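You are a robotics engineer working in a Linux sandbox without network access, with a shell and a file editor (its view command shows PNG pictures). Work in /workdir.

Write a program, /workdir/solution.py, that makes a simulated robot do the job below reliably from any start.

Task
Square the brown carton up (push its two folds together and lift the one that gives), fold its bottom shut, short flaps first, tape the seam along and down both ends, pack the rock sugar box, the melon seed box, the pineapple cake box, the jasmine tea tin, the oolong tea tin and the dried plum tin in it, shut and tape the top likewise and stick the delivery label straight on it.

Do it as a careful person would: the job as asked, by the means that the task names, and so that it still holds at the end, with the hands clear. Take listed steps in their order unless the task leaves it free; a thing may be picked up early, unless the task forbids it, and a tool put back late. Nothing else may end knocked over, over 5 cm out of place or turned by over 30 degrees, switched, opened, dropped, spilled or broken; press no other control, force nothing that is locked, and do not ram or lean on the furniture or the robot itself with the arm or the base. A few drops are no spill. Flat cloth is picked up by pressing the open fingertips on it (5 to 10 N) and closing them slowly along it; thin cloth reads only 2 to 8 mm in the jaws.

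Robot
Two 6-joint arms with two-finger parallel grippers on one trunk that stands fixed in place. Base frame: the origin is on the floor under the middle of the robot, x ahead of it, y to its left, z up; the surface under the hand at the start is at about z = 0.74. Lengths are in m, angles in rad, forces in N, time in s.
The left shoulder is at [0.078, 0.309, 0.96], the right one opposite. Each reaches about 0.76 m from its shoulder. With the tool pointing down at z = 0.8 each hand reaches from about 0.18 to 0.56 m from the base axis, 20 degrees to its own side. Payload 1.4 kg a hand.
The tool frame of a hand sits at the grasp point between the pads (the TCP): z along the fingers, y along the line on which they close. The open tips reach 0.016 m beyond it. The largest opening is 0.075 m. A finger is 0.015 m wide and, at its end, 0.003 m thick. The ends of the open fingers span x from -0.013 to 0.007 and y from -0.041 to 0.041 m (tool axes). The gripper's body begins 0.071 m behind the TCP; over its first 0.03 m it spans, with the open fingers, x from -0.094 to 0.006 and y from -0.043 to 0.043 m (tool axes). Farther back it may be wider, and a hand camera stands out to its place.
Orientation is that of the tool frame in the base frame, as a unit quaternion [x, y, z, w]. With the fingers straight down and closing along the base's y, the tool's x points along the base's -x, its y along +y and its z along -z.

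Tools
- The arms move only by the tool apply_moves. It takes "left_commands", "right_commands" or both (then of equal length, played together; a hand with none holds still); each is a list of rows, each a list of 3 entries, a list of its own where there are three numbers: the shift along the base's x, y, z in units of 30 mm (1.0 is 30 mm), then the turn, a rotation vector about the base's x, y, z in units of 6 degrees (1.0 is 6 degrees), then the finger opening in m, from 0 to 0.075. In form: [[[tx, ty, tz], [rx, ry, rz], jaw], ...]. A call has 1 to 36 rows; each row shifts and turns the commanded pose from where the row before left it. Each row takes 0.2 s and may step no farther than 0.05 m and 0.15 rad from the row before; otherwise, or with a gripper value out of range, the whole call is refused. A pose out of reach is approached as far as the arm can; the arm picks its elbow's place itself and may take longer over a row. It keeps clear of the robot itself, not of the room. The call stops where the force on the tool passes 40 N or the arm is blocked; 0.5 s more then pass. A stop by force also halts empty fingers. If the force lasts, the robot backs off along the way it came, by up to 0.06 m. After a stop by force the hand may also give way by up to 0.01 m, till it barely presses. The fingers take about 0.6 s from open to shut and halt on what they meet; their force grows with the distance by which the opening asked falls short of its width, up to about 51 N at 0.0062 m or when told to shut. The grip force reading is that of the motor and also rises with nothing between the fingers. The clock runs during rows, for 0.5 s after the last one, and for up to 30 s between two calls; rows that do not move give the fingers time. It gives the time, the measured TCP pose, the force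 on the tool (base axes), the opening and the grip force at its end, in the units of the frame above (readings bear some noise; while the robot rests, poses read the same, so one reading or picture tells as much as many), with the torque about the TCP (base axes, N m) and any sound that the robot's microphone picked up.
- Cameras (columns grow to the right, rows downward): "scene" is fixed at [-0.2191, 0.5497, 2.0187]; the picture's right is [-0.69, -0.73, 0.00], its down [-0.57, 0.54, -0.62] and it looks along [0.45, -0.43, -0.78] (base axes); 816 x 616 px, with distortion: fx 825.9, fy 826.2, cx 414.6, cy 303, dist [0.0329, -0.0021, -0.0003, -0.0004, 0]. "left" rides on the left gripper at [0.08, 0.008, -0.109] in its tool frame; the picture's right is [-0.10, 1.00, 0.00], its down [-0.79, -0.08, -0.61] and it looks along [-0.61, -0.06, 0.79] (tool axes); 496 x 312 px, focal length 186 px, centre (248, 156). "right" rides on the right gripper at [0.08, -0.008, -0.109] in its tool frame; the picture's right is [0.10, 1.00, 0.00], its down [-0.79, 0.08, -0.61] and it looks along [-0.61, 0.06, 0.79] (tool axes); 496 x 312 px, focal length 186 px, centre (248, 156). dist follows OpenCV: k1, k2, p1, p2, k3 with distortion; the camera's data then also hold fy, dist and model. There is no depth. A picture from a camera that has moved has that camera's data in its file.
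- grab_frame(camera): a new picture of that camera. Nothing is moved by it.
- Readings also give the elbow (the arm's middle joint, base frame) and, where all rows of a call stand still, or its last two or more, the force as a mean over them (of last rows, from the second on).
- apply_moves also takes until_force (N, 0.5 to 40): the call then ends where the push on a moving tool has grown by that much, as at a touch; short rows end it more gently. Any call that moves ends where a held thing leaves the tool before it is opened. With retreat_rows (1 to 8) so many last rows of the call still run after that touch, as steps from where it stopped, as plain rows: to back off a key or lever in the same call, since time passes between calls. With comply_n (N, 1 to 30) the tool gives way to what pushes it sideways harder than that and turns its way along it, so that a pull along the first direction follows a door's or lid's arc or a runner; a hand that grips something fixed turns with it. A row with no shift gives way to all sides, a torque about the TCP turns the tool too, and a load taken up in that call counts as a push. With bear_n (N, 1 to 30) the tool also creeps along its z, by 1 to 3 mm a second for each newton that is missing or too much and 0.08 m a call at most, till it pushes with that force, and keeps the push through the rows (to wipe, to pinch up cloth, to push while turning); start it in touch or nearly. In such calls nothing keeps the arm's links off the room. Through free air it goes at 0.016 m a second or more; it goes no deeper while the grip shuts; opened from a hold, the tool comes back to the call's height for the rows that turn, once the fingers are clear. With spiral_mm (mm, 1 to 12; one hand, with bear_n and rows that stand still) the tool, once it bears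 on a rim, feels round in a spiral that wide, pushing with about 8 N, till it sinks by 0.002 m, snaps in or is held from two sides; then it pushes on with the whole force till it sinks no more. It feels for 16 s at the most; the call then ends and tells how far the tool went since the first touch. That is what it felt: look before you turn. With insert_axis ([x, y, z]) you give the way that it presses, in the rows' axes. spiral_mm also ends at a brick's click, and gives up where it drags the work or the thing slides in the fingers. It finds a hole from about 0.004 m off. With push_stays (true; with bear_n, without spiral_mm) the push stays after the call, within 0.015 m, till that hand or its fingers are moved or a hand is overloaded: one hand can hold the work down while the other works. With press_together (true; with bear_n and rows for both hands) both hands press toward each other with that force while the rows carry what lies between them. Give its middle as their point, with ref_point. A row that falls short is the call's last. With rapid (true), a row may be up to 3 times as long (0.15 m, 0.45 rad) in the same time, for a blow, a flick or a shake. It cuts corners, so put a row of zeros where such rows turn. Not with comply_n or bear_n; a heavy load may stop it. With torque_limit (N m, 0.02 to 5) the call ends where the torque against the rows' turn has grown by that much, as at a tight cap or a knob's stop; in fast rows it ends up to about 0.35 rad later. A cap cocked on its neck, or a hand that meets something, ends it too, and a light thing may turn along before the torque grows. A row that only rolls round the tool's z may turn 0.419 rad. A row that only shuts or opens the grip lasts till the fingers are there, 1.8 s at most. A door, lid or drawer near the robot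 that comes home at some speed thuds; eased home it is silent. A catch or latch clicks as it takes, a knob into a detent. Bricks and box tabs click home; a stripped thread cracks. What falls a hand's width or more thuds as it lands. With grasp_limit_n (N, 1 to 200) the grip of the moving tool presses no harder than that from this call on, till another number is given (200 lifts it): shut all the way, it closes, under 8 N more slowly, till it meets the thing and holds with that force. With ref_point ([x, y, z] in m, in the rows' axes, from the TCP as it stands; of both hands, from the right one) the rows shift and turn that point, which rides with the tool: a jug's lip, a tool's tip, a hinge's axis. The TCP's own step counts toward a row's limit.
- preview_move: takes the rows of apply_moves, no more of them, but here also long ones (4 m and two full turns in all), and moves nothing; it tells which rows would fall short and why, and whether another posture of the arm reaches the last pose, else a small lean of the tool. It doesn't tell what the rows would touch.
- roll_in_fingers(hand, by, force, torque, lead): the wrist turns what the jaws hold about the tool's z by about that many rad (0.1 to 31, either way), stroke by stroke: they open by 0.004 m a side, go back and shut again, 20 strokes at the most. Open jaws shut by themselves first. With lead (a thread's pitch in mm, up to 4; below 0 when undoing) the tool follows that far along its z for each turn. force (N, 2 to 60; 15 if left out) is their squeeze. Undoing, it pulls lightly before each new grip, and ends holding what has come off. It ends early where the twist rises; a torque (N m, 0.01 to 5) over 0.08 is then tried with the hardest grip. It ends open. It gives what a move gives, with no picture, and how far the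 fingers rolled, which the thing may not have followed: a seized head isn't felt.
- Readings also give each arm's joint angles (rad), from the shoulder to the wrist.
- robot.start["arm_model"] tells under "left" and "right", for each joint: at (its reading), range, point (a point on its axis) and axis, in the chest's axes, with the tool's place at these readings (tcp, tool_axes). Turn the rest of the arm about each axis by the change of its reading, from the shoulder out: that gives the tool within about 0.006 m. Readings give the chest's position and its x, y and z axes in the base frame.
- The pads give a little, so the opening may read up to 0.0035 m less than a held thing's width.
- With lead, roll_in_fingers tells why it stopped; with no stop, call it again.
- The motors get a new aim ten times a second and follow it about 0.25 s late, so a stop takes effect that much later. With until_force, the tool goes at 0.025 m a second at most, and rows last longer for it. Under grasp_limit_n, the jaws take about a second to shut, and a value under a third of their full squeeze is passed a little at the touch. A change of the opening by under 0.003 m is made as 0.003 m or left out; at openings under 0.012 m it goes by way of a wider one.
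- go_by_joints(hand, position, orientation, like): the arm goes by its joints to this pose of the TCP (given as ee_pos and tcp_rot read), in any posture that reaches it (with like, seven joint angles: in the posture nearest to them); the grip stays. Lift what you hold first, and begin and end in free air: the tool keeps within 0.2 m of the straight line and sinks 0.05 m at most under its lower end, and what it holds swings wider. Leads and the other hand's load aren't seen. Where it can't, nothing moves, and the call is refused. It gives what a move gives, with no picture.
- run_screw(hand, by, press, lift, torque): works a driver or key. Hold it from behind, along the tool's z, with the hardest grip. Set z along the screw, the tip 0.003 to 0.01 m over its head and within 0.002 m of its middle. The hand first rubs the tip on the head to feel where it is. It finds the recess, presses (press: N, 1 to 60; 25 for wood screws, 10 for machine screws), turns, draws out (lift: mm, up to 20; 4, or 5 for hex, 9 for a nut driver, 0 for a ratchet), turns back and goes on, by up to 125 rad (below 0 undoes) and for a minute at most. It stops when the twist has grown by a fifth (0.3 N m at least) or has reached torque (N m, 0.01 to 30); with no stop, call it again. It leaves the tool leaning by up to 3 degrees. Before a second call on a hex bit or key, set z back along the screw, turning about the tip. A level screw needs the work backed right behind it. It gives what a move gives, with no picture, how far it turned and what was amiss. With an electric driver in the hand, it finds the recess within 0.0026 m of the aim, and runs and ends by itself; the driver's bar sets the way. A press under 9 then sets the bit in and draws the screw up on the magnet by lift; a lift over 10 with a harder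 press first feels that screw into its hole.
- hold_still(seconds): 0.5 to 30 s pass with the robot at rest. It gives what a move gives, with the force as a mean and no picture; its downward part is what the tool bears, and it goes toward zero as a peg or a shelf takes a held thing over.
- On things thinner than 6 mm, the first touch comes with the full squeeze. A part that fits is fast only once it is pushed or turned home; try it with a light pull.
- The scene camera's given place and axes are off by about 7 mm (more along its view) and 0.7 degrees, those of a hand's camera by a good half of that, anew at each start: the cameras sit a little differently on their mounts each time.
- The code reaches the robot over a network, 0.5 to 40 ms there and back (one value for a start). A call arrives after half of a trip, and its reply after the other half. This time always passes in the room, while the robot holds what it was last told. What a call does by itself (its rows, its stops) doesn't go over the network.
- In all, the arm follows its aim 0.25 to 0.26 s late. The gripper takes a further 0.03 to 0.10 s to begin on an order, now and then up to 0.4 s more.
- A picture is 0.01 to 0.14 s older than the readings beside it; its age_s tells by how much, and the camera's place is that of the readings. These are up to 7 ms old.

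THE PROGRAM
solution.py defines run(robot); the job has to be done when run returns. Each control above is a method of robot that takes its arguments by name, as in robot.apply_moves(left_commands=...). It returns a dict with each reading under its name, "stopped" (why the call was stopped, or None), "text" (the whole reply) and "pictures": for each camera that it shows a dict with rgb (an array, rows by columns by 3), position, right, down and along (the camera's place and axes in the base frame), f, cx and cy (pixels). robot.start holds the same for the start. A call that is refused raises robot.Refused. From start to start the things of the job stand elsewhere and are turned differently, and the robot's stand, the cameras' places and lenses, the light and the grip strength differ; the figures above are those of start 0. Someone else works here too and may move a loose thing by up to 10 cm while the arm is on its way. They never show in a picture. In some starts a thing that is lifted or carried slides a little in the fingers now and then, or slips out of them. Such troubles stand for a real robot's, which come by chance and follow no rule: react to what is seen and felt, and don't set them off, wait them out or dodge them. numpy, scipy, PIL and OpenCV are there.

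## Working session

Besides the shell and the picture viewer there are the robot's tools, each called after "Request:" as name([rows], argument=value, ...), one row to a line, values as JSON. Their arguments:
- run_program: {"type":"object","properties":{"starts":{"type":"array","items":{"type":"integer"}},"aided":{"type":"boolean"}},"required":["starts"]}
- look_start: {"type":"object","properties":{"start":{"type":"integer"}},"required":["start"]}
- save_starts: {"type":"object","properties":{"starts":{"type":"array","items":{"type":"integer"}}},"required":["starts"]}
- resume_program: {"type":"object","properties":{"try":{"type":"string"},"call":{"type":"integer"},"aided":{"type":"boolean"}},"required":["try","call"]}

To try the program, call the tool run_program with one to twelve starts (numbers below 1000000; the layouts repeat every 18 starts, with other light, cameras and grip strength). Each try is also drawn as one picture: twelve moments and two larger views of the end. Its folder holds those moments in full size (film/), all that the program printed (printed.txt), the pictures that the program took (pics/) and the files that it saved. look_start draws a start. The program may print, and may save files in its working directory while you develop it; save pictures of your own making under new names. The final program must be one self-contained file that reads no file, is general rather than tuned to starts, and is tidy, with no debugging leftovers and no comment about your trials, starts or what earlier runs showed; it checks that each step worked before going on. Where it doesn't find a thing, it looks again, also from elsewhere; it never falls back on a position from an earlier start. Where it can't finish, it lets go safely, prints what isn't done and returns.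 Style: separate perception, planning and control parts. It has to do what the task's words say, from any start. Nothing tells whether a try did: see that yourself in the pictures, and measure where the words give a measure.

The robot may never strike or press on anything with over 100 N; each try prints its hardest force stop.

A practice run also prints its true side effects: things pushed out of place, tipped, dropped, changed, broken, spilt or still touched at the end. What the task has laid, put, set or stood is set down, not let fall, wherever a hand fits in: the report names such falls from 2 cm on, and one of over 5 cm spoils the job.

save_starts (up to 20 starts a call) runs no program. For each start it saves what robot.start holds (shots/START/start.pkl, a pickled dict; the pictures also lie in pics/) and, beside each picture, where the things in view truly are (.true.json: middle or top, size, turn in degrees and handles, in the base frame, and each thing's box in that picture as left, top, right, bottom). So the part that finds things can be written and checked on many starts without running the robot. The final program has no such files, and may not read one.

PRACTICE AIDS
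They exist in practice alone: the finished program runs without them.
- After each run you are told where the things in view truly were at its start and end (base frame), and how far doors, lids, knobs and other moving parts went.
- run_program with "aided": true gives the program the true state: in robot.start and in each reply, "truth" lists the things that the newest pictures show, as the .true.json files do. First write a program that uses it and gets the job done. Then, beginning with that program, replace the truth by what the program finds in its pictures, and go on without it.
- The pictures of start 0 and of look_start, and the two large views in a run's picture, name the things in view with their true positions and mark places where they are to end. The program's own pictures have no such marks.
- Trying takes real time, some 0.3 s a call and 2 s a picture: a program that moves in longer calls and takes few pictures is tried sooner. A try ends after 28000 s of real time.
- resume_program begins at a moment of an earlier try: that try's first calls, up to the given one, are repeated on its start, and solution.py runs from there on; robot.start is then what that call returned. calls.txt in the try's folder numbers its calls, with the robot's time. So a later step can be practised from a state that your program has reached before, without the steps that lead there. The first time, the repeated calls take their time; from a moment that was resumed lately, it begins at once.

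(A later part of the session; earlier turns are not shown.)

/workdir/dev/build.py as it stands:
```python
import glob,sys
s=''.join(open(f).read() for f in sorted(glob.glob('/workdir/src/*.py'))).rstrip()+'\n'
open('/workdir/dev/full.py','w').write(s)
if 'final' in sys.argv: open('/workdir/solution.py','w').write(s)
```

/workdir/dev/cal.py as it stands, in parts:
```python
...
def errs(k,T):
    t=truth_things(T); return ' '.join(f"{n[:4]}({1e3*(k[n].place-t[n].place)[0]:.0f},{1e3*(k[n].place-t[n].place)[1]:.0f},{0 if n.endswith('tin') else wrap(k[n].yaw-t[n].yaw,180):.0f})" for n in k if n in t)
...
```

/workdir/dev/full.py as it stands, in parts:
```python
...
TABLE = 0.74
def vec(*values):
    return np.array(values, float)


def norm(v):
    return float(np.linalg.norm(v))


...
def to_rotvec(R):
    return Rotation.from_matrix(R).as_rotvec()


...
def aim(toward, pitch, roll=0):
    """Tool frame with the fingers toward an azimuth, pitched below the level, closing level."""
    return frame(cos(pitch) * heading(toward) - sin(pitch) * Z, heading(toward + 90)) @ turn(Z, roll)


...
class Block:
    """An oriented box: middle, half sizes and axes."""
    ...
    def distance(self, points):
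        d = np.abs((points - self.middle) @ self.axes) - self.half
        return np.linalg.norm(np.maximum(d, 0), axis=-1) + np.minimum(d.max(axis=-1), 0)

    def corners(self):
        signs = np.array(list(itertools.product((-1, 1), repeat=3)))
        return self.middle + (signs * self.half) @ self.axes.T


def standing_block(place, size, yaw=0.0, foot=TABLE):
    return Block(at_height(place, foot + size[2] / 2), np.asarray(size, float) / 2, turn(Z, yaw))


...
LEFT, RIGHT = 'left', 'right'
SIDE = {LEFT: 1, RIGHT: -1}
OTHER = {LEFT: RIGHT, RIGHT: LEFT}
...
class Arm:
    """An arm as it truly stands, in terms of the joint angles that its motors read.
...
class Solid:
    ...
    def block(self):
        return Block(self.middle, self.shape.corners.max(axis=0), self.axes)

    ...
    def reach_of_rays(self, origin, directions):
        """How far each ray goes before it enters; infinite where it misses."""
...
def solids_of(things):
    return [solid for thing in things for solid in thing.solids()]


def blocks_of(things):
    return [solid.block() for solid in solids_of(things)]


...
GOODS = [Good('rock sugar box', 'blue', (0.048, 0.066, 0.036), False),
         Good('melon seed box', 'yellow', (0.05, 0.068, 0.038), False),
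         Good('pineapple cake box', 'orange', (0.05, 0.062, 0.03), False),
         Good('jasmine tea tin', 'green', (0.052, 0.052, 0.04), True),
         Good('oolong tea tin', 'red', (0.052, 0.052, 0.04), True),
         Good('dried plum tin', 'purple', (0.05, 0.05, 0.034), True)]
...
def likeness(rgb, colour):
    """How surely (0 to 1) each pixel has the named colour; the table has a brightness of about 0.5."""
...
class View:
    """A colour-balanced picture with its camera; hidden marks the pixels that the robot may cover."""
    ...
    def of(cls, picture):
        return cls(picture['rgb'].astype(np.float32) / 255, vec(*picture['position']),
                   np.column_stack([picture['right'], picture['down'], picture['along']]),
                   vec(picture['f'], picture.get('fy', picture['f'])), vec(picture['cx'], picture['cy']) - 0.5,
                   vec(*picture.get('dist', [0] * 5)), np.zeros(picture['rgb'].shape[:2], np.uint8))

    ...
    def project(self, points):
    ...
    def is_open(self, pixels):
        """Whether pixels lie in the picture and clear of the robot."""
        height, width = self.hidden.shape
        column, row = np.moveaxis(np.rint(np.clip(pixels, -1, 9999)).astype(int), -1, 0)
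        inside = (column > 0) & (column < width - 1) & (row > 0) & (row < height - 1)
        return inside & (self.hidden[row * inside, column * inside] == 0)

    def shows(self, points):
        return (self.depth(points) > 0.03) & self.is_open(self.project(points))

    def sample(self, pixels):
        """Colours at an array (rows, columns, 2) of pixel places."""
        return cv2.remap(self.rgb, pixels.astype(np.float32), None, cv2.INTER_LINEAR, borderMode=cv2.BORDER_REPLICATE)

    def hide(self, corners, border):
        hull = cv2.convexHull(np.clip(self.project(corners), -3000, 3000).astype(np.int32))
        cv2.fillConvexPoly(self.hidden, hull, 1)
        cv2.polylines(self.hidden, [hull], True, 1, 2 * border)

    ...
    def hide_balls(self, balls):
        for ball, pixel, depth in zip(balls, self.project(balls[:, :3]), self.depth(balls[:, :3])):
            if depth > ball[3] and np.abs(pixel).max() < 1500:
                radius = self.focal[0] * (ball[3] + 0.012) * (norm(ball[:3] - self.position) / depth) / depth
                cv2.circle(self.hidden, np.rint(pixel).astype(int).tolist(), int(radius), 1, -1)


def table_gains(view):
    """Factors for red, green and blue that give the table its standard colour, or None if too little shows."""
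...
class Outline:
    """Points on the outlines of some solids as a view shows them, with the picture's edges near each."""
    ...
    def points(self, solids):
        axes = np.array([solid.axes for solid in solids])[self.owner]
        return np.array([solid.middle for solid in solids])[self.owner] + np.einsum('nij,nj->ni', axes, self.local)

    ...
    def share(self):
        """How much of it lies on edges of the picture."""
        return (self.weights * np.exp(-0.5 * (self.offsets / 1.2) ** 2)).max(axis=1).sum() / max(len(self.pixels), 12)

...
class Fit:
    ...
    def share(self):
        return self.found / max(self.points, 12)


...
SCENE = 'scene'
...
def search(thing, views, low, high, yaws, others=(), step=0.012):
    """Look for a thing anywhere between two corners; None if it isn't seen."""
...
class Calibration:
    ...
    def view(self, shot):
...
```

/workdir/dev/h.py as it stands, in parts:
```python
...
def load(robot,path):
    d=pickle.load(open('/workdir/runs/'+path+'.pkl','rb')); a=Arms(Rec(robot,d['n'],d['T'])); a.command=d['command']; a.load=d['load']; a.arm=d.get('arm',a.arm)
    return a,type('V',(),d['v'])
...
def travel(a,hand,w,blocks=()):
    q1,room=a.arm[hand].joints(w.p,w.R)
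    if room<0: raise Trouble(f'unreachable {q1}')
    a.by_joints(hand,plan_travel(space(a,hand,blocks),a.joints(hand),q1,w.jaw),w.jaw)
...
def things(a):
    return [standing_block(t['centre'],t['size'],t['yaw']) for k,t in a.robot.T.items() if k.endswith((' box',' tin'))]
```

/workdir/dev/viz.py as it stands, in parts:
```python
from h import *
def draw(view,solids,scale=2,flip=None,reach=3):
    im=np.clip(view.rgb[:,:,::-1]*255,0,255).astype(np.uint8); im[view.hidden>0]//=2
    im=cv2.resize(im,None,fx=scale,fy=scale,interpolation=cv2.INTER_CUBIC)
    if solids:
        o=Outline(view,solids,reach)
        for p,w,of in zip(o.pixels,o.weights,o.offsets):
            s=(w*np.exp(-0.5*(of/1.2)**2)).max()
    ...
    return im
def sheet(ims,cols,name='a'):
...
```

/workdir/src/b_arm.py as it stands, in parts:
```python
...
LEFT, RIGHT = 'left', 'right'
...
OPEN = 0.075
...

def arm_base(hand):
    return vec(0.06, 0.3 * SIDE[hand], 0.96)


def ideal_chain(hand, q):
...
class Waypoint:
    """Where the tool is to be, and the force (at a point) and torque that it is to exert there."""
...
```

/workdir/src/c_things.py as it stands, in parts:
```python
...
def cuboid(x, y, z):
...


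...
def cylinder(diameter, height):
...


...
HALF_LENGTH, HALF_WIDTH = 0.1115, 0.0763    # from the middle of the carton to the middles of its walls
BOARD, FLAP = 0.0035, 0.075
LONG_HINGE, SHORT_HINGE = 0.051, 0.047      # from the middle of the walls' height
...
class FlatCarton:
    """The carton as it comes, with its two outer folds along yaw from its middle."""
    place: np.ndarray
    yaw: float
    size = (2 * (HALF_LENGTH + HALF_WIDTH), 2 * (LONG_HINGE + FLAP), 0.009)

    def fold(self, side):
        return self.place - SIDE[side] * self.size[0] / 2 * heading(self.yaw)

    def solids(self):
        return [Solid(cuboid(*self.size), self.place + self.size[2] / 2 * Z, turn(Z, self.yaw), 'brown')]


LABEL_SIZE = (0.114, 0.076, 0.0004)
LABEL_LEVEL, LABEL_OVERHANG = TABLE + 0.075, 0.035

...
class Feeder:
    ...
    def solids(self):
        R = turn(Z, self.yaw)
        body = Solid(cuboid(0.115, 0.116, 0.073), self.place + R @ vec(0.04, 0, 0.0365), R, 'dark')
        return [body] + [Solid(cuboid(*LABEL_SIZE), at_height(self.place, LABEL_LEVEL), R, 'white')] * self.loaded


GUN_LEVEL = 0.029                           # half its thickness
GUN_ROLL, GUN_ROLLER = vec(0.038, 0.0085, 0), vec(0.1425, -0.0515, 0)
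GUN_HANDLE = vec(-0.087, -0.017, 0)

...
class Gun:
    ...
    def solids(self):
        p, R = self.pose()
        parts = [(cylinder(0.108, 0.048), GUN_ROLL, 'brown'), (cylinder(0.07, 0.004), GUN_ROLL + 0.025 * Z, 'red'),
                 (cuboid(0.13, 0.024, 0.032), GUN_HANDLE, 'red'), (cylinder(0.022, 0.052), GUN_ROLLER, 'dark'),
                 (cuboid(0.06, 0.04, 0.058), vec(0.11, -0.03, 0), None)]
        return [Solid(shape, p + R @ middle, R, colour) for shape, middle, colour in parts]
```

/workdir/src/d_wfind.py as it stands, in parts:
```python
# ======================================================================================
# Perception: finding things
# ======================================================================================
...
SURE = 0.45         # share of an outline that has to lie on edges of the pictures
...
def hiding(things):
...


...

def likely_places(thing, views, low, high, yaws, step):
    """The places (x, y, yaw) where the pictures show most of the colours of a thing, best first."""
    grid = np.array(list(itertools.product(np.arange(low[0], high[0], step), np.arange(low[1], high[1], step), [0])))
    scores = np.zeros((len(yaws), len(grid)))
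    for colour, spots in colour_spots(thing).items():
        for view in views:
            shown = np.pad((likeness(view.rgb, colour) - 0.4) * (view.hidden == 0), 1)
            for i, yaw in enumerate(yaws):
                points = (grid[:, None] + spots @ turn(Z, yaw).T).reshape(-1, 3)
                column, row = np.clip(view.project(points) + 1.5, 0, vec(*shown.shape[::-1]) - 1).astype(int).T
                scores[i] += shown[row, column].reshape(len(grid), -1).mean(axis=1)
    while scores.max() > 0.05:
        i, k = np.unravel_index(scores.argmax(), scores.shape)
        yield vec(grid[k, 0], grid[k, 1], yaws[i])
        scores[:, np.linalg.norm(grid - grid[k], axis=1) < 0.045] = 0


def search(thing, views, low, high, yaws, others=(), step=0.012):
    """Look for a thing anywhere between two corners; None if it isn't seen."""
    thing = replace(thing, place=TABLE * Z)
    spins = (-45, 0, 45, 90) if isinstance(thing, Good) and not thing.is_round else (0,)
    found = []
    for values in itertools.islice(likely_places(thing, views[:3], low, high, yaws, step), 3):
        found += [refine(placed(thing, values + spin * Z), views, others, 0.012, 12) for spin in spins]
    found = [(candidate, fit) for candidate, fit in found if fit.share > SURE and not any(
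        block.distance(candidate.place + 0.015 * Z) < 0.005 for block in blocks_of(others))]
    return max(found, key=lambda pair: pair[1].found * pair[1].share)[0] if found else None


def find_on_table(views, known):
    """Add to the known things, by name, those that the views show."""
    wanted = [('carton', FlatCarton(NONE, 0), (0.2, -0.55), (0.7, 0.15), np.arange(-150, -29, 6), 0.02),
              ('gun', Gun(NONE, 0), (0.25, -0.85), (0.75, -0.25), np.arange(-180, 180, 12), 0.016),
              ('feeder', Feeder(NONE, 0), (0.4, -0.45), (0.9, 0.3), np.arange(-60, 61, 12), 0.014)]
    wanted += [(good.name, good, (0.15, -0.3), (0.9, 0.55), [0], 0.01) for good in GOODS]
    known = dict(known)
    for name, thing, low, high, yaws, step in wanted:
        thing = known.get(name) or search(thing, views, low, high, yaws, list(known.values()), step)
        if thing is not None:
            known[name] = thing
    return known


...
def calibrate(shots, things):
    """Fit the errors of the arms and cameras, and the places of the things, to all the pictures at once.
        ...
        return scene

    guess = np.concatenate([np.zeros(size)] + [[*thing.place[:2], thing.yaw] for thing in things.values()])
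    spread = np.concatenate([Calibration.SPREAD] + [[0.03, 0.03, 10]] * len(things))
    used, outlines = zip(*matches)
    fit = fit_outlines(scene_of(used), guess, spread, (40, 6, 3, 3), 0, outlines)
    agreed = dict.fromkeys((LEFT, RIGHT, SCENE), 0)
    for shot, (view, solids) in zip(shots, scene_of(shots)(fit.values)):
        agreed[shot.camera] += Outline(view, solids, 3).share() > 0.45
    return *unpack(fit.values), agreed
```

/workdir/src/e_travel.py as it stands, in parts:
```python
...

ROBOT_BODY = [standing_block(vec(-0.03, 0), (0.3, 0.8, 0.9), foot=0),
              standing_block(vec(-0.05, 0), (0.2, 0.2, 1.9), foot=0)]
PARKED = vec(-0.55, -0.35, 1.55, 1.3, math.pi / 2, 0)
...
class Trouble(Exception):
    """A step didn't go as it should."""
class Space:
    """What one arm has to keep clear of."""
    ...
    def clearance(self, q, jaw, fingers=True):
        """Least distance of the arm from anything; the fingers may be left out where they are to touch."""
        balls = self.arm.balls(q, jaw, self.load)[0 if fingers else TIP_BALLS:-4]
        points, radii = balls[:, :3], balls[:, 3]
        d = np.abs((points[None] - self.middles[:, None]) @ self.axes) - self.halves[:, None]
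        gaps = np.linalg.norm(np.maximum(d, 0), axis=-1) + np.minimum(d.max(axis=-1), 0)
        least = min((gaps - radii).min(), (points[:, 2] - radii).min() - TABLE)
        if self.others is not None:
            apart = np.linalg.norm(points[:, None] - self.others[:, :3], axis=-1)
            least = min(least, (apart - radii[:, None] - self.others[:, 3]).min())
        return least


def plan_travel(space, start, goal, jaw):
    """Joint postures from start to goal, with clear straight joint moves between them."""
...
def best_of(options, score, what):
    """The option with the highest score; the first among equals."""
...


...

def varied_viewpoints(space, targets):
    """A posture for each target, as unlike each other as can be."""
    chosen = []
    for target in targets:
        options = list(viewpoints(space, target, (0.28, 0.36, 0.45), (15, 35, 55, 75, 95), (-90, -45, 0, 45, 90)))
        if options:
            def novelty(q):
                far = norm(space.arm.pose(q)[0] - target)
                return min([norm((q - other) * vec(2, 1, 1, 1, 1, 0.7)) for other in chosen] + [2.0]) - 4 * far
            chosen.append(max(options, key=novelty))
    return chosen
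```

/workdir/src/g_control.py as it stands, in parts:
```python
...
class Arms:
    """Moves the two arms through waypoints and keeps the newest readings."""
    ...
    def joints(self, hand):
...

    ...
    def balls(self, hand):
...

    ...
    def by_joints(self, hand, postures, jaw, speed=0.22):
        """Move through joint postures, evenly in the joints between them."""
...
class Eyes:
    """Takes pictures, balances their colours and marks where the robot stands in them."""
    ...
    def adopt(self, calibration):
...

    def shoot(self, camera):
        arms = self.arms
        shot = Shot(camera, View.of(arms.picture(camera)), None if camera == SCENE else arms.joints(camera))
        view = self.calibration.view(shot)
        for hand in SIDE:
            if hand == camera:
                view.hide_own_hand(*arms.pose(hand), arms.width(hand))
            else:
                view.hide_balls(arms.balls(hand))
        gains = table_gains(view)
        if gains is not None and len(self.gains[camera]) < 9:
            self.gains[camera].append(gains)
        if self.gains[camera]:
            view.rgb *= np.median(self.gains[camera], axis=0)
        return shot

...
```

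```bash
cd /workdir; python3 - <<'E'
s=open('src/c_things.py').read()
s=s.replace("cuboid(0.115, 0.116, 0.073), self.place + R @ vec(0.04, 0, 0.0365)","cuboid(0.108, 0.119, 0.074), self.place + R @ vec(0.03, 0, 0.037)").replace("LABEL_OVERHANG = TABLE + 0.075, 0.035","LABEL_OVERHANG = TABLE + 0.075, 0.03")
s=s.replace("(cylinder(0.108, 0.048), GUN_ROLL, 'brown'), (cylinder(0.07, 0.004), GUN_ROLL + 0.025 * Z, 'red')","(cylinder(0.108, 0.05), GUN_ROLL, 'brown'), (cylinder(0.076, 0.002), GUN_ROLL + 0.025 * Z, 'red')").replace("cuboid(0.13, 0.024, 0.032)","cuboid(0.128, 0.022, 0.031)").replace("vec(-0.087, -0.017, 0)","vec(-0.087, -0.0185, 0)").replace("vec(0.038, 0.0085, 0)","vec(0.0375, 0.0085, 0)")
s=s.replace("size = (2 * (HALF_LENGTH + HALF_WIDTH), 2 * (LONG_HINGE + FLAP), 0.009)","size = (0.37, 2 * (LONG_HINGE + FLAP), 0.01)")
open('src/c_things.py','w').write(s)
s=open('src/e_travel.py').read()
s=s.replace("standing_block(vec(-0.03, 0), (0.3, 0.8, 0.9), foot=0),\n              standing_block(vec(-0.05, 0), (0.2, 0.2, 1.9), foot=0)]","standing_block(vec(0, 0), (0.32, 0.9, 0.94), foot=0),\n              standing_block(vec(-0.03, 0), (0.16, 0.16, 1.5), foot=0)]")
s=s.replace('''        if self.others is not None:''','''        least = min(least, (np.linalg.norm(points[:-3] - arm_base(self.arm.hand), axis=1) - radii[:-3]).min() - 0.08)
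        if self.others is not None:''')
open('src/e_travel.py','w').write(s)
s=open('src/b_arm.py').read()
s=s.replace("\n\n\ndef arm_base(hand):","\nHEAD = Block(vec(-0.005, 0, 1.495), vec(0.07, 0.105, 0.05), np.eye(3))\nMAST = Block(vec(-0.03, 0, 1.2), vec(0.03, 0.03, 0.3), np.eye(3))\n\n\ndef arm_base(hand):")
open('src/b_arm.py','w').write(s)
s=open('src/g_control.py').read()
s=s.replace('''        gains = table_gains(view)''','''        if camera == SCENE:
            for part in (HEAD, MAST):
                view.hide(part.corners(), 4)
        gains = table_gains(view)''')
open('src/g_control.py','w').write(s)
E
python3 dev/build.py; cat > solution.py <<'E'
import sys; sys.path.insert(0,'/workdir/dev')
from h import *
def run(robot):
    rng=np.random.default_rng(0); a=Arms(robot); out=[]; A=a.arm[LEFT]
    keep=[standing_block(vec(0.5,-0.1),(0.9,1.4,0.09))]
    travel(a,LEFT,Waypoint(vec(0.42,0.3,0.92),aim(0,70),OPEN),keep); p0,R0=a.command[LEFT][:2]
    row=lambda p,R,p0,R0:[((p-p0)/0.03).tolist(),(np.degrees(to_rotvec(R@R0.T))/6).tolist(),0.075]
    while len(out)<240:
        R=aim(rng.uniform(-110,110),rng.uniform(30,110),rng.uniform(-30,30)); p1=vec(0.4,rng.uniform(0.1,0.4),rng.uniform(0.77,0.95)); p=p1-0.25*X
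        if min(A.joints(p1+(p-p1)*t,R)[1] for t in (0,0.3,0.6,0.8))<0.03: continue
        t=robot.preview_move(left_commands=[row(p1,R,p0,R0),row(p,R,p1,R)])['text']
        out.append((p,R,t))
    pickle.dump(out,open('prev.pkl','wb'))
E
```

```text
(no output)
```

Request:
run_program(starts=[10], aided=true)

```text
start 10: the program ran to its end; ended at 10 s after 241 calls; force stops 0; side effects: none; picture: runs/055_start10/film.png
truly, at the start (base frame, m): brown carton middle [0.299, -0.045, 0.742], turned -90.0 degrees; rock sugar box middle [0.21, 0.305, 0.758], turned -28.0 degrees; brown carton inside top [0.254, -0.045, 0.818], turned -90.0 degrees; melon seed box middle [0.551, 0.267, 0.759], turned 110.0 degrees; pineapple cake box middle [0.225, 0.179, 0.755], turned -103.0 degrees; jasmine tea tin middle [0.527, 0.153, 0.76], turned -40.0 degrees; oolong tea tin middle [0.426, 0.13, 0.76], turned -121.0 degrees; dried plum tin middle [0.421, 0.281, 0.757], turned 50.0 degrees; delivery label middle [0.529, 0.01, 0.815], turned -90.0 degrees; brown carton left wall middle [0.299, -0.01, 0.748], turned to 2.0 degrees (shut 90.0, open 0.0); brown carton left bottom flap middle [0.214, -0.01, 0.748], turned to 0.0 degrees (shut 90.0, open 0.0); brown carton front bottom flap middle [0.21, -0.045, 0.742], turned to 0.0 degrees (shut 90.0, open 0.0); brown carton back wall middle [0.299, -0.195, 0.751], turned to 178.0 degrees (shut 90.0, open 0.0); brown carton left top flap middle [0.384, -0.01, 0.748], turned to 0.0 degrees (shut 90.0, open 0.0); brown carton back bottom flap middle [0.21, -0.195, 0.751], turned to 0.0 degrees (shut 90.0, open 0.0); brown carton front top flap middle [0.388, -0.045, 0.742], turned to 0.0 degrees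 (shut 90.0, open 0.0)
truly, at the end (base frame, m): brown carton middle [0.299, -0.045, 0.742], turned -90.0 degrees; rock sugar box middle [0.21, 0.305, 0.758], turned -28.0 degrees; brown carton inside top [0.254, -0.045, 0.818], turned -90.0 degrees; melon seed box middle [0.551, 0.267, 0.759], turned 110.0 degrees; pineapple cake box middle [0.225, 0.179, 0.755], turned -103.0 degrees; jasmine tea tin middle [0.527, 0.153, 0.76], turned -40.0 degrees; oolong tea tin middle [0.426, 0.13, 0.76], turned -121.0 degrees; dried plum tin middle [0.421, 0.281, 0.757], turned 50.0 degrees; delivery label middle [0.529, 0.01, 0.815], turned -90.0 degrees; brown carton left wall middle [0.299, -0.01, 0.748], turned to 2.0 degrees (shut 90.0, open 0.0); brown carton left bottom flap middle [0.214, -0.01, 0.748], turned to 0.0 degrees (shut 90.0, open 0.0); brown carton front bottom flap middle [0.21, -0.045, 0.742], turned to 0.0 degrees (shut 90.0, open 0.0); brown carton back wall middle [0.299, -0.195, 0.751], turned to 178.0 degrees (shut 90.0, open 0.0); brown carton left top flap middle [0.384, -0.01, 0.748], turned to 0.0 degrees (shut 90.0, open 0.0); brown carton back bottom flap middle [0.21, -0.195, 0.751], turned to 0.0 degrees (shut 90.0, open 0.0); brown carton front top flap middle [0.388, -0.045, 0.742], turned to 0.0 degrees (shut 90.0, open 0.0)
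truly, parts that move: brown carton left wall turns from 90 (shut) to 0 (open) degrees: 2 at the start, 2 to 2 on the way, 2 at the end; brown carton left bottom flap turns from 90 (shut) to 0 (open) degrees: 0 at the start, 0 to 0 on the way, 0 at the end; brown carton front bottom flap turns from 90 (shut) to 0 (open) degrees: 0 at the start, 0 to 0 on the way, 0 at the end; brown carton back wall turns from 90 (shut) to 0 (open) degrees: 178 at the start, 178 to 178 on the way, 178 at the end; brown carton left top flap turns from 90 (shut) to 0 (open) degrees: 0 at the start, 0 to 0 on the way, 0 at the end; brown carton back bottom flap turns from 90 (shut) to 0 (open) degrees: 0 at the start, 0 to 0 on the way, 0 at the end; brown carton front top flap turns from 90 (shut) to 0 (open) degrees: 0 at the start, 0 to 0 on the way, 0 at the end
```

```bash
cd /workdir; cat > /tmp/t.py <<'E'
import sys,re,collections; sys.path.insert(0,'/workdir/dev')
from h import *
D=pickle.load(open('runs/055_start10/prev.pkl','rb'))
print(collections.Counter(re.sub(r'[-\d.]+','#',t)[:110] for *_,t in D).most_common(4))
A=Arm(LEFT); rows=[]
for p,R,t in D:
    m=re.search(r'short: row 2 \(row 2: the arm would meet.*?short by ([\d.]+) m and ([\d.]+)',t)
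    if not m: continue
    p=p+float(m[1])*X; q,room=A.joints(p,R); b=A.balls(q,OPEN)[:-7]
    d=Block(vec(-0.03,0,0.45),vec(0.15,0.5,0.45),np.eye(3)).distance(b[:,:3])-b[:,3]; i=d.argmin()
    rows.append((d[i],i,*b[i,:3],(np.linalg.norm(b[:,:3]-arm_base(LEFT),axis=1)-b[:,3]).min(),float(m[2]),*p))
rows=np.array(rows); print(len(rows))
for i in sorted(set(rows[:,1])):
    r=rows[rows[:,1]==i]
    if len(r)>2: print(int(i),len(r),'deck',np.percentile(r[:,0],[0,25,50,75,100]),'base',np.percentile(r[:,5],[0,50]),'rad',np.median(r[:,6]))
r=rows[rows[:,9]<0.81]; print('low TCP x',np.percentile(r[:,7],[0,10,50]))
E
python3 /tmp/t.py
```

```text
[("left hand would fall short: row # (row #: the arm would meet the robot's body; short by # m and # rad; no clea", 195), ('every row is in reach', 37), ('left hand would fall short: row # (row #: the arm would meet the other arm; short by # m and # rad; another po', 3), ('left hand would fall short: row #, # (row #: the arm would meet the other arm; short by # m and # rad; no clea', 2)]
201
0 19 deck [-0.001  0.011  0.025  0.036  0.05 ] base [0.063 0.068] rad 0.0
1 14 deck [-0.001  0.023  0.03   0.038  0.046] base [0.037 0.069] rad 0.0
2 3 deck [-0.011  0.01   0.031  0.034  0.038] base [0.07  0.071] rad 0.0
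3 5 deck [0.01  0.016 0.027 0.032 0.035] base [0.053 0.069] rad 0.0
4 5 deck [0.021 0.032 0.039 0.044 0.05 ] base [0.067 0.072] rad 0.0
5 11 deck [0.006 0.02  0.04  0.052 0.06 ] base [0.049 0.069] rad 0.0
8 4 deck [0.028 0.03  0.038 0.049 0.062] base [0.069 0.095] rad 0.0
14 15 deck [0.026 0.03  0.038 0.041 0.047] base [0.084 0.116] rad 0.0
15 13 deck [0.015 0.034 0.044 0.047 0.048] base [0.094 0.121] rad 0.0
20 4 deck [0.016 0.023 0.029 0.034 0.038] base [0.114 0.137] rad 0.0
21 9 deck [0.017 0.033 0.044 0.048 0.145] base [0.127 0.168] rad 0.0
32 90 deck [-0.034  0.     0.023  0.04   0.156] base [0.051 0.102] rad 0.0
low TCP x [0.18  0.189 0.227]
```

```bash
cd /workdir; cat > /tmp/t.py <<'E'
import sys,re,collections; sys.path.insert(0,'/workdir/dev')
from h import *
from scipy.optimize import least_squares
D=pickle.load(open('runs/055_start10/prev.pkl','rb')); A=Arm(LEFT); B=[]
for p,R,t in D:
    m=re.search(r'short: row 2 \(row 2: the arm would meet the robot.*?short by ([\d.]+) m and ([\d.]+)',t)
    if m and float(m[2])<0.02: B.append(A.balls(A.joints(p+float(m[1])*X,R)[0],OPEN)[:-7])
B=np.array(B)
def f(x,both=False):
    d1=(Block(vec(x[0]-0.5,0,(x[1]+x[2])/2),vec(0.5,0.6,(x[1]-x[2])/2),np.eye(3)).distance(B[...,:3])-B[...,3]).min(1)-x[3]
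    d2=(np.linalg.norm(B[...,:3]-vec(0.06,0.3,x[4]),axis=-1)-B[...,3]).min(1)-x[5]
    return (d1,d2) if both else np.minimum(d1,d2)
for x0 in ([0.12,0.9,0.8,0.03,0.96,0.07],[0.15,0.9,0.88,0.01,0.96,0.07],[0.12,0.92,0.7,0.03,0.96,0.07]):
    r=least_squares(f,x0,loss='soft_l1',f_scale=0.005); print(r.x,np.percentile(r.fun,[0,10,50,90,97,100]),np.mean(np.less(*f(r.x,True))))
E
python3 /tmp/t.py
```

```text
[ 0.347  1.039 -2.457 -0.181  0.95   0.071] [-0.028 -0.006  0.     0.005  0.009  0.011] 0.5510204081632653
[ 0.366  1.034  0.707 -0.172  0.95   0.071] [-0.028 -0.007  0.     0.006  0.009  0.016] 0.5561224489795918
[ 0.17   0.857 -0.36  -0.002  0.95   0.071] [-0.028 -0.007  0.     0.005  0.008  0.011] 0.5561224489795918
```

```bash
cd /workdir; python3 - <<'E'
s=open('src/e_travel.py').read()
s=s.replace("(0.32, 0.9, 0.94)","(0.35, 0.9, 0.9)").replace("points[:-3] - arm_base(self.arm.hand), axis=1) - radii[:-3]).min() - 0.08","points[:-3] - arm_base(self.arm.hand), axis=1) - radii[:-3]).min() - 0.082")
s=s.replace('''def varied_viewpoints(''','''def parking_posture(arm, scene, blocks):
    """A folded posture in which the arm hides least of the table from the scene camera."""
    spots = scene.project(np.array(list(itertools.product(np.arange(0.25, 0.7, 0.03), np.arange(-0.6, 0.3, 0.03), [0.8]))))

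    def score(q):
        view = replace(scene, hidden=np.zeros_like(scene.hidden))
        view.hide_balls(arm.balls(q, OPEN))
        return view.is_open(spots).mean() - 0.02 * norm(q - PARKED) if Space(arm, blocks).clearance(q, OPEN) > 0.03 else -1

    return best_of((PARKED + vec(swing, -back, 0.6 * back, 0, 0, 0) for swing in (0, -0.35, -0.7, 0.4, 0.8)
                    for back in (0, 0.4)), score, 'park')


def varied_viewpoints(''')
open('src/e_travel.py','w').write(s)
s=open('src/d_wfind.py').read()
s=s.replace('''# ======================================================================================
# Perception: calibration''','''class TableMap:
    """Where the table is, and what stands on it apart from the known things."""
    LOW, CELL, SHAPE = vec(0.1, -0.95), 0.01, (85, 155)

    def __init__(self, views, things):
        cells = np.indices(self.SHAPE).reshape(2, -1).T
        spots = np.column_stack([self.LOW + self.CELL * cells, np.full(len(cells), TABLE)])
        solids = solids_of(things)
        votes, seen = np.zeros(len(spots)), np.zeros(len(spots))
        for view in views:
            rays = spots - view.position
            clear = view.shows(spots) & (rays[:, 2] < -0.3 * np.linalg.norm(rays, axis=1))
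            for solid in solids:
                clear[clear] = solid.reach_of_rays(view.position, rays[clear]) > 1
            rgb = view.sample(view.project(spots).reshape(*self.SHAPE, 2)).reshape(-1, 3)
            votes += clear * likeness(rgb, 'table') * (rgb.max(axis=1) < 0.68)
            seen += clear
        under = np.min([block.distance(spots) for block in blocks_of(things)], axis=0) < 0.025
        bare = ((votes > 0.45 * seen) | under).reshape(self.SHAPE).astype(np.uint8)
        bare = cv2.morphologyEx(bare, cv2.MORPH_OPEN, np.ones((4, 4), np.uint8))
        parts = cv2.connectedComponents(bare, connectivity=4)[1]
        top = parts == np.bincount(parts[under.reshape(self.SHAPE) & (parts > 0)]).argmax()
        self.top = cv2.fillConvexPoly(np.zeros_like(bare), cv2.convexHull(cv2.findNonZero(top.astype(np.uint8))), 1)
        taken = (seen.reshape(self.SHAPE) > 0) & (bare == 0) & (np.maximum.accumulate(
            cv2.erode(self.top, np.ones((7, 7), np.uint8)), axis=0) > 0)
        self.taken = cv2.morphologyEx(taken.astype(np.uint8), cv2.MORPH_OPEN, np.ones((4, 4), np.uint8))
        self.room = cv2.distanceTransform(self.top & (1 - self.taken), cv2.DIST_L2, 3) * self.CELL

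    def room_at(self, points):
        """How far points are from the table's edge and from unknown things."""
        cells = np.rint((np.atleast_2d(points)[:, :2] - self.LOW) / self.CELL).astype(int)
        return self.room[tuple(np.clip(cells, 0, np.array(self.SHAPE) - 1).T)]

    def blocks(self, strip=6, height=0.3):
        """The unknown things, each reaching from its front to the far side of the table."""
        blocks = []
        for first in range(0, self.SHAPE[1] - strip, strip):
            rows = np.flatnonzero(self.taken[:, first:first + strip].sum(axis=1) >= strip / 2)
            if len(rows):
                front = self.LOW + self.CELL * vec(rows[0], first + strip / 2 - 0.5)
                blocks.append(standing_block(front + vec(0.3, 0), (0.6, strip * self.CELL, height)))
        return blocks


# ======================================================================================
# Perception: calibration''')
s=s.replace("agreed[shot.camera] += Outline(view, solids, 3).share() > 0.45","agreed[shot.camera] += int(Outline(view, solids, 3).share() > SURE)")
open('src/d_wfind.py','w').write(s)
E
cat > src/h_work.py <<'E'
# ======================================================================================
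# The job: looking and getting about
# ======================================================================================

NAMES = ['carton', 'gun', 'feeder'] + [good.name for good in GOODS]
BEFORE_LOOKING = [standing_block(vec(0.5, -0.1), (0.9, 1.6, 0.09)), standing_block(vec(0.9, -0.3), (0.5, 1.2, 0.33)),
                  standing_block(vec(0.6, -0.9), (0.9, 0.5, 0.17))]


class Workplace:
    """The robot with what it knows of the things around it."""

    def __init__(self, robot):
        self.arms = Arms(robot)
        self.eyes = Eyes(self.arms)
        self.things = {}
        self.table, self.fixtures = None, BEFORE_LOOKING
        scene = View.of(robot.start['pictures'][SCENE])
        self.parked = {hand: parking_posture(self.arms.arm[hand], scene, self.fixtures) for hand in SIDE}

    def others(self, *names):
        return [thing for name, thing in self.things.items() if name not in names]

    def space(self, hand, *without, extra=(), alone=False):
        """What a hand has to keep clear of, leaving out the named things."""
        return Space(self.arms.arm[hand], blocks_of([*self.others(*without), *extra]) + self.fixtures,
                     None if alone else self.arms.balls(OTHER[hand]), self.arms.load[hand])

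    def travel_to(self, hand, q, jaw, *without):
        self.arms.by_joints(hand, plan_travel(self.space(hand, *without), self.arms.joints(hand), q, jaw), jaw)

    def travel(self, hand, waypoint, *without):
        self.travel_to(hand, self.arms.arm[hand].joints(waypoint.p, waypoint.R)[0], waypoint.jaw, *without)

    def park(self, *hands):
        for hand in hands or SIDE:
            if norm(self.arms.joints(hand) - self.parked[hand]) > 0.15:
                self.travel_to(hand, self.parked[hand], self.arms.command[hand][2])

    def shoot_from(self, hand, q):
        self.travel_to(hand, q, OPEN)
        return self.eyes.shoot(hand)

    def survey(self):
        """Find all the things, and learn how the arms and cameras truly stand."""
        self.park()
        shots = [self.eyes.shoot(SCENE)]
        known = find_on_table([shots[0].view], {})
        if 'carton' not in known:
            raise Trouble('the carton is not to be seen')
        carton = known['carton'].place
        goods = np.mean([known[g.name].place for g in GOODS if g.name in known] + [carton + vec(0.05, 0.33, 0)], axis=0)
        gun = known['gun'].place if 'gun' in known else carton + vec(0.04, -0.33, 0)
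        feeder = known['feeder'].place if 'feeder' in known else carton + vec(0.22, 0.1, 0)
        between = (goods + carton) / 2
        targets = {LEFT: [goods, between, goods - 0.1 * X, (goods + feeder) / 2, between, goods + 0.1 * X, between],
                   RIGHT: [gun, (gun + carton) / 2, gun, between, (feeder + carton) / 2, between, goods]}
        for hand in SIDE:
            shots += [self.shoot_from(hand, q) for q in varied_viewpoints(self.space(hand), targets[hand])]
            self.park(hand)
        for _ in range(2):
            calibration, known, agreed = calibrate(shots, known)
            views = [calibration.view(shot) for shot in shots]
            known = find_on_table(views, confirmed(known, views))
        if min(agreed[hand] for hand in SIDE) < 4:
            raise Trouble('the cameras do not agree with each other')
        missing = [name for name in NAMES if name not in known]
        if missing:
            raise Trouble('not to be seen: ' + ', '.join(missing))
        self.eyes.adopt(calibration)
        self.things, self.table = known, TableMap(views, known.values())
        self.fixtures = self.table.blocks()
        return shots


E
python3 - <<'E'
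s=open('/workdir/src/d_wfind.py').read()
s=s.replace("likely_places(thing, views[:3], low","likely_places(thing, views, low")
s=s.replace('''def find_on_table(views, known):''','''def confirmed(things, views):
    """Those of the named things whose outlines the views bear out."""
    def is_seen(name):
        solids = things[name].solids() + hiding(thing for other, thing in things.items() if other != name)
        outlines = [Outline(view, solids, 3) for view in views]
        return sum(o.share() * len(o.pixels) for o in outlines) > SURE * sum(len(o.pixels) for o in outlines)

    return {name: thing for name, thing in things.items() if is_seen(name)}


def find_on_table(views, known):''')
open('/workdir/src/d_wfind.py','w').write(s)
E
python3 dev/build.py; cat > solution.py <<'E'
import sys; sys.path.insert(0,'/workdir/dev')
from cal import *
def run(robot):
    w=Workplace(Rec(robot)); shots=[]; shoot=w.eyes.shoot
    def sh(c): s=shoot(c); shots.append(s); return s
    w.eyes.shoot=sh; t0=time.process_time()
    try: w.survey(); print(errs(w.things,w.arms.robot.T),round(time.process_time()-t0))
    except Trouble as e: print('TROUBLE',e)
    pickle.dump((shots,w.things,w.arms.robot.T,w.table,w.eyes.calibration,w.parked),open('cal.pkl','wb'))
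E
```

```text
(no output)
```

Request:
run_program(starts=[0,10,12,7], aided=true)

```text
start 0: the program ran to its end; ended at 79 s after 33 calls; force stops 0; side effects: none; picture: runs/056_start0/film.png
truly, at the start (base frame, m): brown carton middle [0.411, -0.158, 0.742], turned -86.0 degrees; rock sugar box middle [0.603, 0.145, 0.758], turned 8.0 degrees; brown carton inside top [0.366, -0.162, 0.818], turned -86.0 degrees; melon seed box middle [0.45, 0.15, 0.759], turned 157.0 degrees; pineapple cake box middle [0.66, -0.007, 0.755], turned -118.0 degrees; jasmine tea tin middle [0.34, 0.171, 0.76], turned -101.0 degrees; oolong tea tin middle [0.47, 0.046, 0.76], turned 104.0 degrees; dried plum tin middle [0.544, 0.015, 0.757], turned -81.0 degrees; delivery label middle [0.629, -0.14, 0.815], turned -90.0 degrees; brown carton front bottom flap middle [0.322, -0.165, 0.742], turned to 0.0 degrees (shut 90.0, open 0.0); brown carton left bottom flap middle [0.324, -0.13, 0.748], turned to 0.0 degrees (shut 90.0, open 0.0); brown carton back bottom flap middle [0.333, -0.314, 0.751], turned to 0.0 degrees (shut 90.0, open 0.0); brown carton left wall middle [0.408, -0.123, 0.748], turned to 2.0 degrees (shut 90.0, open 0.0); brown carton back wall middle [0.422, -0.308, 0.751], turned to 178.0 degrees (shut 90.0, open 0.0); brown carton front top flap middle [0.5, -0.152, 0.742], turned to 0.0 degrees (shut 90.0, open 0.0); brown carton left top flap middle [0.493, -0.117, 0.748], turned to 0.0 degrees (shut 90.0, open 0.0)
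truly, at the end (base frame, m): brown carton middle [0.411, -0.158, 0.742], turned -86.0 degrees; rock sugar box middle [0.603, 0.145, 0.758], turned 8.0 degrees; brown carton inside top [0.366, -0.162, 0.818], turned -86.0 degrees; melon seed box middle [0.45, 0.15, 0.759], turned 157.0 degrees; pineapple cake box middle [0.66, -0.007, 0.755], turned -118.0 degrees; jasmine tea tin middle [0.34, 0.171, 0.76], turned -101.0 degrees; oolong tea tin middle [0.47, 0.046, 0.76], turned 104.0 degrees; dried plum tin middle [0.544, 0.015, 0.757], turned -81.0 degrees; delivery label middle [0.629, -0.14, 0.815], turned -90.0 degrees; brown carton back bottom flap middle [0.333, -0.314, 0.751], turned to 0.0 degrees (shut 90.0, open 0.0); brown carton back wall middle [0.422, -0.308, 0.751], turned to 178.0 degrees (shut 90.0, open 0.0); red tape gun middle [0.433, -0.603, 0.769], turned 5.0 degrees
truly, parts that move: brown carton front bottom flap turns from 90 (shut) to 0 (open) degrees: 0 at the start, 0 to 0 on the way, 0 at the end; brown carton left bottom flap turns from 90 (shut) to 0 (open) degrees: 0 at the start, 0 to 0 on the way, 0 at the end; brown carton back bottom flap turns from 90 (shut) to 0 (open) degrees: 0 at the start, 0 to 0 on the way, 0 at the end; brown carton left wall turns from 90 (shut) to 0 (open) degrees: 2 at the start, 2 to 2 on the way, 2 at the end; brown carton back wall turns from 90 (shut) to 0 (open) degrees: 178 at the start, 178 to 178 on the way, 178 at the end; brown carton front top flap turns from 90 (shut) to 0 (open) degrees: 0 at the start, 0 to 0 on the way, 0 at the end; brown carton left top flap turns from 90 (shut) to 0 (open) degrees: 0 at the start, 0 to 0 on the way, 0 at the end; brown carton back top flap turns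 from 90 (shut) to 0 (open) degrees: 0 at the start, 0 to 0 on the way, 0 at the end
cart(-4,-4,0) feed(-4,-1,0) rock(-4,-1,0) melo(-3,-1,-0) pine(-4,-1,0) oolo(-3,-1,0) drie(-3,-1,0) gun(-170,-55,2) jasm(-3,-0,0) 15

start 10: the program ran to its end; ended at 75 s after 33 calls; force stops 0; side effects: none; picture: runs/056_start10/film.png
truly, at the start (base frame, m): brown carton middle [0.299, -0.045, 0.742], turned -90.0 degrees; rock sugar box middle [0.21, 0.305, 0.758], turned -28.0 degrees; brown carton inside top [0.254, -0.045, 0.818], turned -90.0 degrees; melon seed box middle [0.551, 0.267, 0.759], turned 110.0 degrees; pineapple cake box middle [0.225, 0.179, 0.755], turned -103.0 degrees; jasmine tea tin middle [0.527, 0.153, 0.76], turned -40.0 degrees; oolong tea tin middle [0.426, 0.13, 0.76], turned -121.0 degrees; dried plum tin middle [0.421, 0.281, 0.757], turned 50.0 degrees; delivery label middle [0.529, 0.01, 0.815], turned -90.0 degrees; brown carton left wall middle [0.299, -0.01, 0.748], turned to 2.0 degrees (shut 90.0, open 0.0); brown carton left bottom flap middle [0.214, -0.01, 0.748], turned to 0.0 degrees (shut 90.0, open 0.0); brown carton front bottom flap middle [0.21, -0.045, 0.742], turned to 0.0 degrees (shut 90.0, open 0.0); brown carton back wall middle [0.299, -0.195, 0.751], turned to 178.0 degrees (shut 90.0, open 0.0); brown carton left top flap middle [0.384, -0.01, 0.748], turned to 0.0 degrees (shut 90.0, open 0.0); brown carton back bottom flap middle [0.21, -0.195, 0.751], turned to 0.0 degrees (shut 90.0, open 0.0); brown carton front top flap middle [0.388, -0.045, 0.742], turned to 0.0 degrees (shut 90.0, open 0.0)
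truly, at the end (base frame, m): rock sugar box middle [0.21, 0.305, 0.758], turned -28.0 degrees; brown carton inside top [0.254, -0.045, 0.818], turned -90.0 degrees; melon seed box middle [0.551, 0.267, 0.759], turned 110.0 degrees; pineapple cake box middle [0.225, 0.179, 0.755], turned -103.0 degrees; jasmine tea tin middle [0.527, 0.153, 0.76], turned -40.0 degrees; oolong tea tin middle [0.426, 0.13, 0.76], turned -121.0 degrees; dried plum tin middle [0.421, 0.281, 0.757], turned 50.0 degrees; delivery label middle [0.529, 0.01, 0.815], turned -90.0 degrees; long post middle [0.319, -0.671, 0.827], turned 90.0 degrees; long post middle [0.369, -0.671, 0.827], turned 90.0 degrees; red tape gun middle [0.333, -0.453, 0.769], turned 5.0 degrees; copper valve needle middle [0.269, -0.719, 0.805], turned 90.0 degrees; long post middle [0.419, -0.671, 0.827], turned 90.0 degrees; short post middle [0.319, -0.719, 0.791], turned 90.0 degrees; short post middle [0.369, -0.719, 0.791], turned 90.0 degrees
truly, parts that move: brown carton left wall turns from 90 (shut) to 0 (open) degrees: 2 at the start, 2 to 2 on the way, 2 at the end; brown carton left bottom flap turns from 90 (shut) to 0 (open) degrees: 0 at the start, 0 to 0 on the way, 0 at the end; brown carton front bottom flap turns from 90 (shut) to 0 (open) degrees: 0 at the start, 0 to 0 on the way, 0 at the end; brown carton back wall turns from 90 (shut) to 0 (open) degrees: 178 at the start, 178 to 178 on the way, 178 at the end; brown carton left top flap turns from 90 (shut) to 0 (open) degrees: 0 at the start, 0 to 0 on the way, 0 at the end; brown carton back bottom flap turns from 90 (shut) to 0 (open) degrees: 0 at the start, 0 to 0 on the way, 0 at the end; brown carton front top flap turns from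 90 (shut) to 0 (open) degrees: 0 at the start, 0 to 0 on the way, 0 at the end; brown carton back top flap turns from 90 (shut) to 0 (open) degrees: 0 at the start, 0 to 0 on the way, 0 at the end
TROUBLE not to be seen: pineapple cake box

start 12: the program ran to its end; ended at 79 s after 33 calls; force stops 0; side effects: none; picture: runs/056_start12/film.png
truly, at the start (base frame, m): brown carton middle [0.5, -0.048, 0.742], turned -85.0 degrees; rock sugar box middle [0.392, 0.276, 0.758], turned 57.0 degrees; brown carton inside top [0.455, -0.052, 0.818], turned -85.0 degrees; melon seed box middle [0.502, 0.233, 0.759], turned 36.0 degrees; pineapple cake box middle [0.499, 0.132, 0.755], turned -41.0 degrees; jasmine tea tin middle [0.632, 0.176, 0.76], turned -52.0 degrees; oolong tea tin middle [0.77, 0.181, 0.76], turned 44.0 degrees; dried plum tin middle [0.687, 0.261, 0.757], turned -84.0 degrees; delivery label middle [0.74, 0.023, 0.815], turned -88.0 degrees; brown carton front bottom flap middle [0.411, -0.055, 0.742], turned to 0.0 degrees (shut 90.0, open 0.0); brown carton left bottom flap middle [0.412, -0.02, 0.748], turned to 0.0 degrees (shut 90.0, open 0.0); brown carton back bottom flap middle [0.423, -0.205, 0.751], turned to 0.0 degrees (shut 90.0, open 0.0); brown carton left wall middle [0.497, -0.013, 0.748], turned to 2.0 degrees (shut 90.0, open 0.0); brown carton back wall middle [0.512, -0.198, 0.751], turned to 178.0 degrees (shut 90.0, open 0.0); brown carton left top flap middle [0.582, -0.006, 0.748], turned to 0.0 degrees (shut 90.0, open 0.0); brown carton front top flap middle [0.588, -0.041, 0.742], turned to 0.0 degrees (shut 90.0, open 0.0)
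truly, at the end (base frame, m): brown carton middle [0.5, -0.048, 0.742], turned -85.0 degrees; rock sugar box middle [0.392, 0.276, 0.758], turned 57.0 degrees; brown carton inside top [0.455, -0.052, 0.818], turned -85.0 degrees; melon seed box middle [0.502, 0.233, 0.759], turned 36.0 degrees; pineapple cake box middle [0.499, 0.132, 0.755], turned -41.0 degrees; jasmine tea tin middle [0.632, 0.176, 0.76], turned -52.0 degrees; oolong tea tin middle [0.77, 0.181, 0.76], turned 44.0 degrees; dried plum tin middle [0.687, 0.261, 0.757], turned -84.0 degrees; delivery label middle [0.74, 0.023, 0.815], turned -88.0 degrees
truly, parts that move: brown carton front bottom flap turns from 90 (shut) to 0 (open) degrees: 0 at the start, 0 to 0 on the way, 0 at the end; brown carton left bottom flap turns from 90 (shut) to 0 (open) degrees: 0 at the start, 0 to 0 on the way, 0 at the end; brown carton back bottom flap turns from 90 (shut) to 0 (open) degrees: 0 at the start, 0 to 0 on the way, 0 at the end; brown carton left wall turns from 90 (shut) to 0 (open) degrees: 2 at the start, 2 to 2 on the way, 2 at the end; brown carton back wall turns from 90 (shut) to 0 (open) degrees: 178 at the start, 178 to 178 on the way, 178 at the end; brown carton left top flap turns from 90 (shut) to 0 (open) degrees: 0 at the start, 0 to 0 on the way, 0 at the end; brown carton front top flap turns from 90 (shut) to 0 (open) degrees: 0 at the start, 0 to 0 on the way, 0 at the end; brown carton back top flap turns from 90 (shut) to 0 (open) degrees: 0 at the start, 0 to 0 on the way, 0 at the end
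cart(-1,-1,-0) rock(1,2,-0) melo(1,2,-0) pine(1,1,-1) jasm(1,1,0) oolo(0,1,0) drie(2,1,0) gun(-2,1,1) feed(0,-0,0) 16

start 7: the program ran to its end; ended at 72 s after 33 calls; force stops 0; side effects: none; picture: runs/056_start7/film.png
truly, at the start (base frame, m): brown carton middle [0.395, -0.25, 0.742], turned -53.0 degrees; rock sugar box middle [0.37, -0.022, 0.758], turned -61.0 degrees; brown carton inside top [0.359, -0.277, 0.818], turned -53.0 degrees; melon seed box middle [0.412, 0.075, 0.759], turned 80.0 degrees; pineapple cake box middle [0.662, 0.065, 0.755], turned -30.0 degrees; jasmine tea tin middle [0.476, -0.026, 0.76], turned -159.0 degrees; oolong tea tin middle [0.632, -0.031, 0.76], turned 165.0 degrees; dried plum tin middle [0.524, 0.093, 0.757], turned -80.0 degrees; delivery label middle [0.644, -0.188, 0.815], turned -77.0 degrees; brown carton left bottom flap middle [0.306, -0.273, 0.748], turned to 0.0 degrees (shut 90.0, open 0.0); brown carton front bottom flap middle [0.324, -0.304, 0.742], turned to 0.0 degrees (shut 90.0, open 0.0); brown carton left wall middle [0.373, -0.222, 0.748], turned to 2.0 degrees (shut 90.0, open 0.0); brown carton left top flap middle [0.441, -0.171, 0.748], turned to 0.0 degrees (shut 90.0, open 0.0); brown carton front top flap middle [0.466, -0.197, 0.742], turned to 0.0 degrees (shut 90.0, open 0.0); brown carton back bottom flap middle [0.414, -0.424, 0.751], turned to 0.0 degrees (shut 90.0, open 0.0); brown carton back wall middle [0.485, -0.37, 0.751], turned to 178.0 degrees (shut 90.0, open 0.0)
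truly, at the end (base frame, m): brown carton middle [0.395, -0.25, 0.742], turned -53.0 degrees; rock sugar box middle [0.37, -0.022, 0.758], turned -61.0 degrees; brown carton inside top [0.359, -0.277, 0.818], turned -53.0 degrees; melon seed box middle [0.412, 0.075, 0.759], turned 80.0 degrees; pineapple cake box middle [0.662, 0.065, 0.755], turned -30.0 degrees; jasmine tea tin middle [0.476, -0.026, 0.76], turned -159.0 degrees; oolong tea tin middle [0.632, -0.031, 0.76], turned 165.0 degrees; dried plum tin middle [0.524, 0.093, 0.757], turned -80.0 degrees; delivery label middle [0.644, -0.188, 0.815], turned -77.0 degrees; brown carton back bottom flap middle [0.414, -0.424, 0.751], turned to 0.0 degrees (shut 90.0, open 0.0); brown carton front bottom flap middle [0.324, -0.304, 0.742], turned to 0.0 degrees (shut 90.0, open 0.0); brown carton left bottom flap middle [0.306, -0.273, 0.748], turned to 0.0 degrees (shut 90.0, open 0.0)
truly, parts that move: brown carton left bottom flap turns from 90 (shut) to 0 (open) degrees: 0 at the start, 0 to 0 on the way, 0 at the end; brown carton front bottom flap turns from 90 (shut) to 0 (open) degrees: 0 at the start, 0 to 0 on the way, 0 at the end; brown carton left wall turns from 90 (shut) to 0 (open) degrees: 2 at the start, 2 to 2 on the way, 2 at the end; brown carton left top flap turns from 90 (shut) to 0 (open) degrees: 0 at the start, 0 to 0 on the way, 0 at the end; brown carton front top flap turns from 90 (shut) to 0 (open) degrees: 0 at the start, 0 to 0 on the way, 0 at the end; brown carton back bottom flap turns from 90 (shut) to 0 (open) degrees: 0 at the start, 0 to 0 on the way, 0 at the end; brown carton back wall turns from 90 (shut) to 0 (open) degrees: 178 at the start, 178 to 178 on the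 way, 178 at the end; brown carton back top flap turns from 90 (shut) to 0 (open) degrees: -0 at the start, -0 to -0 on the way, -0 at the end
TROUBLE not to be seen: gun
```

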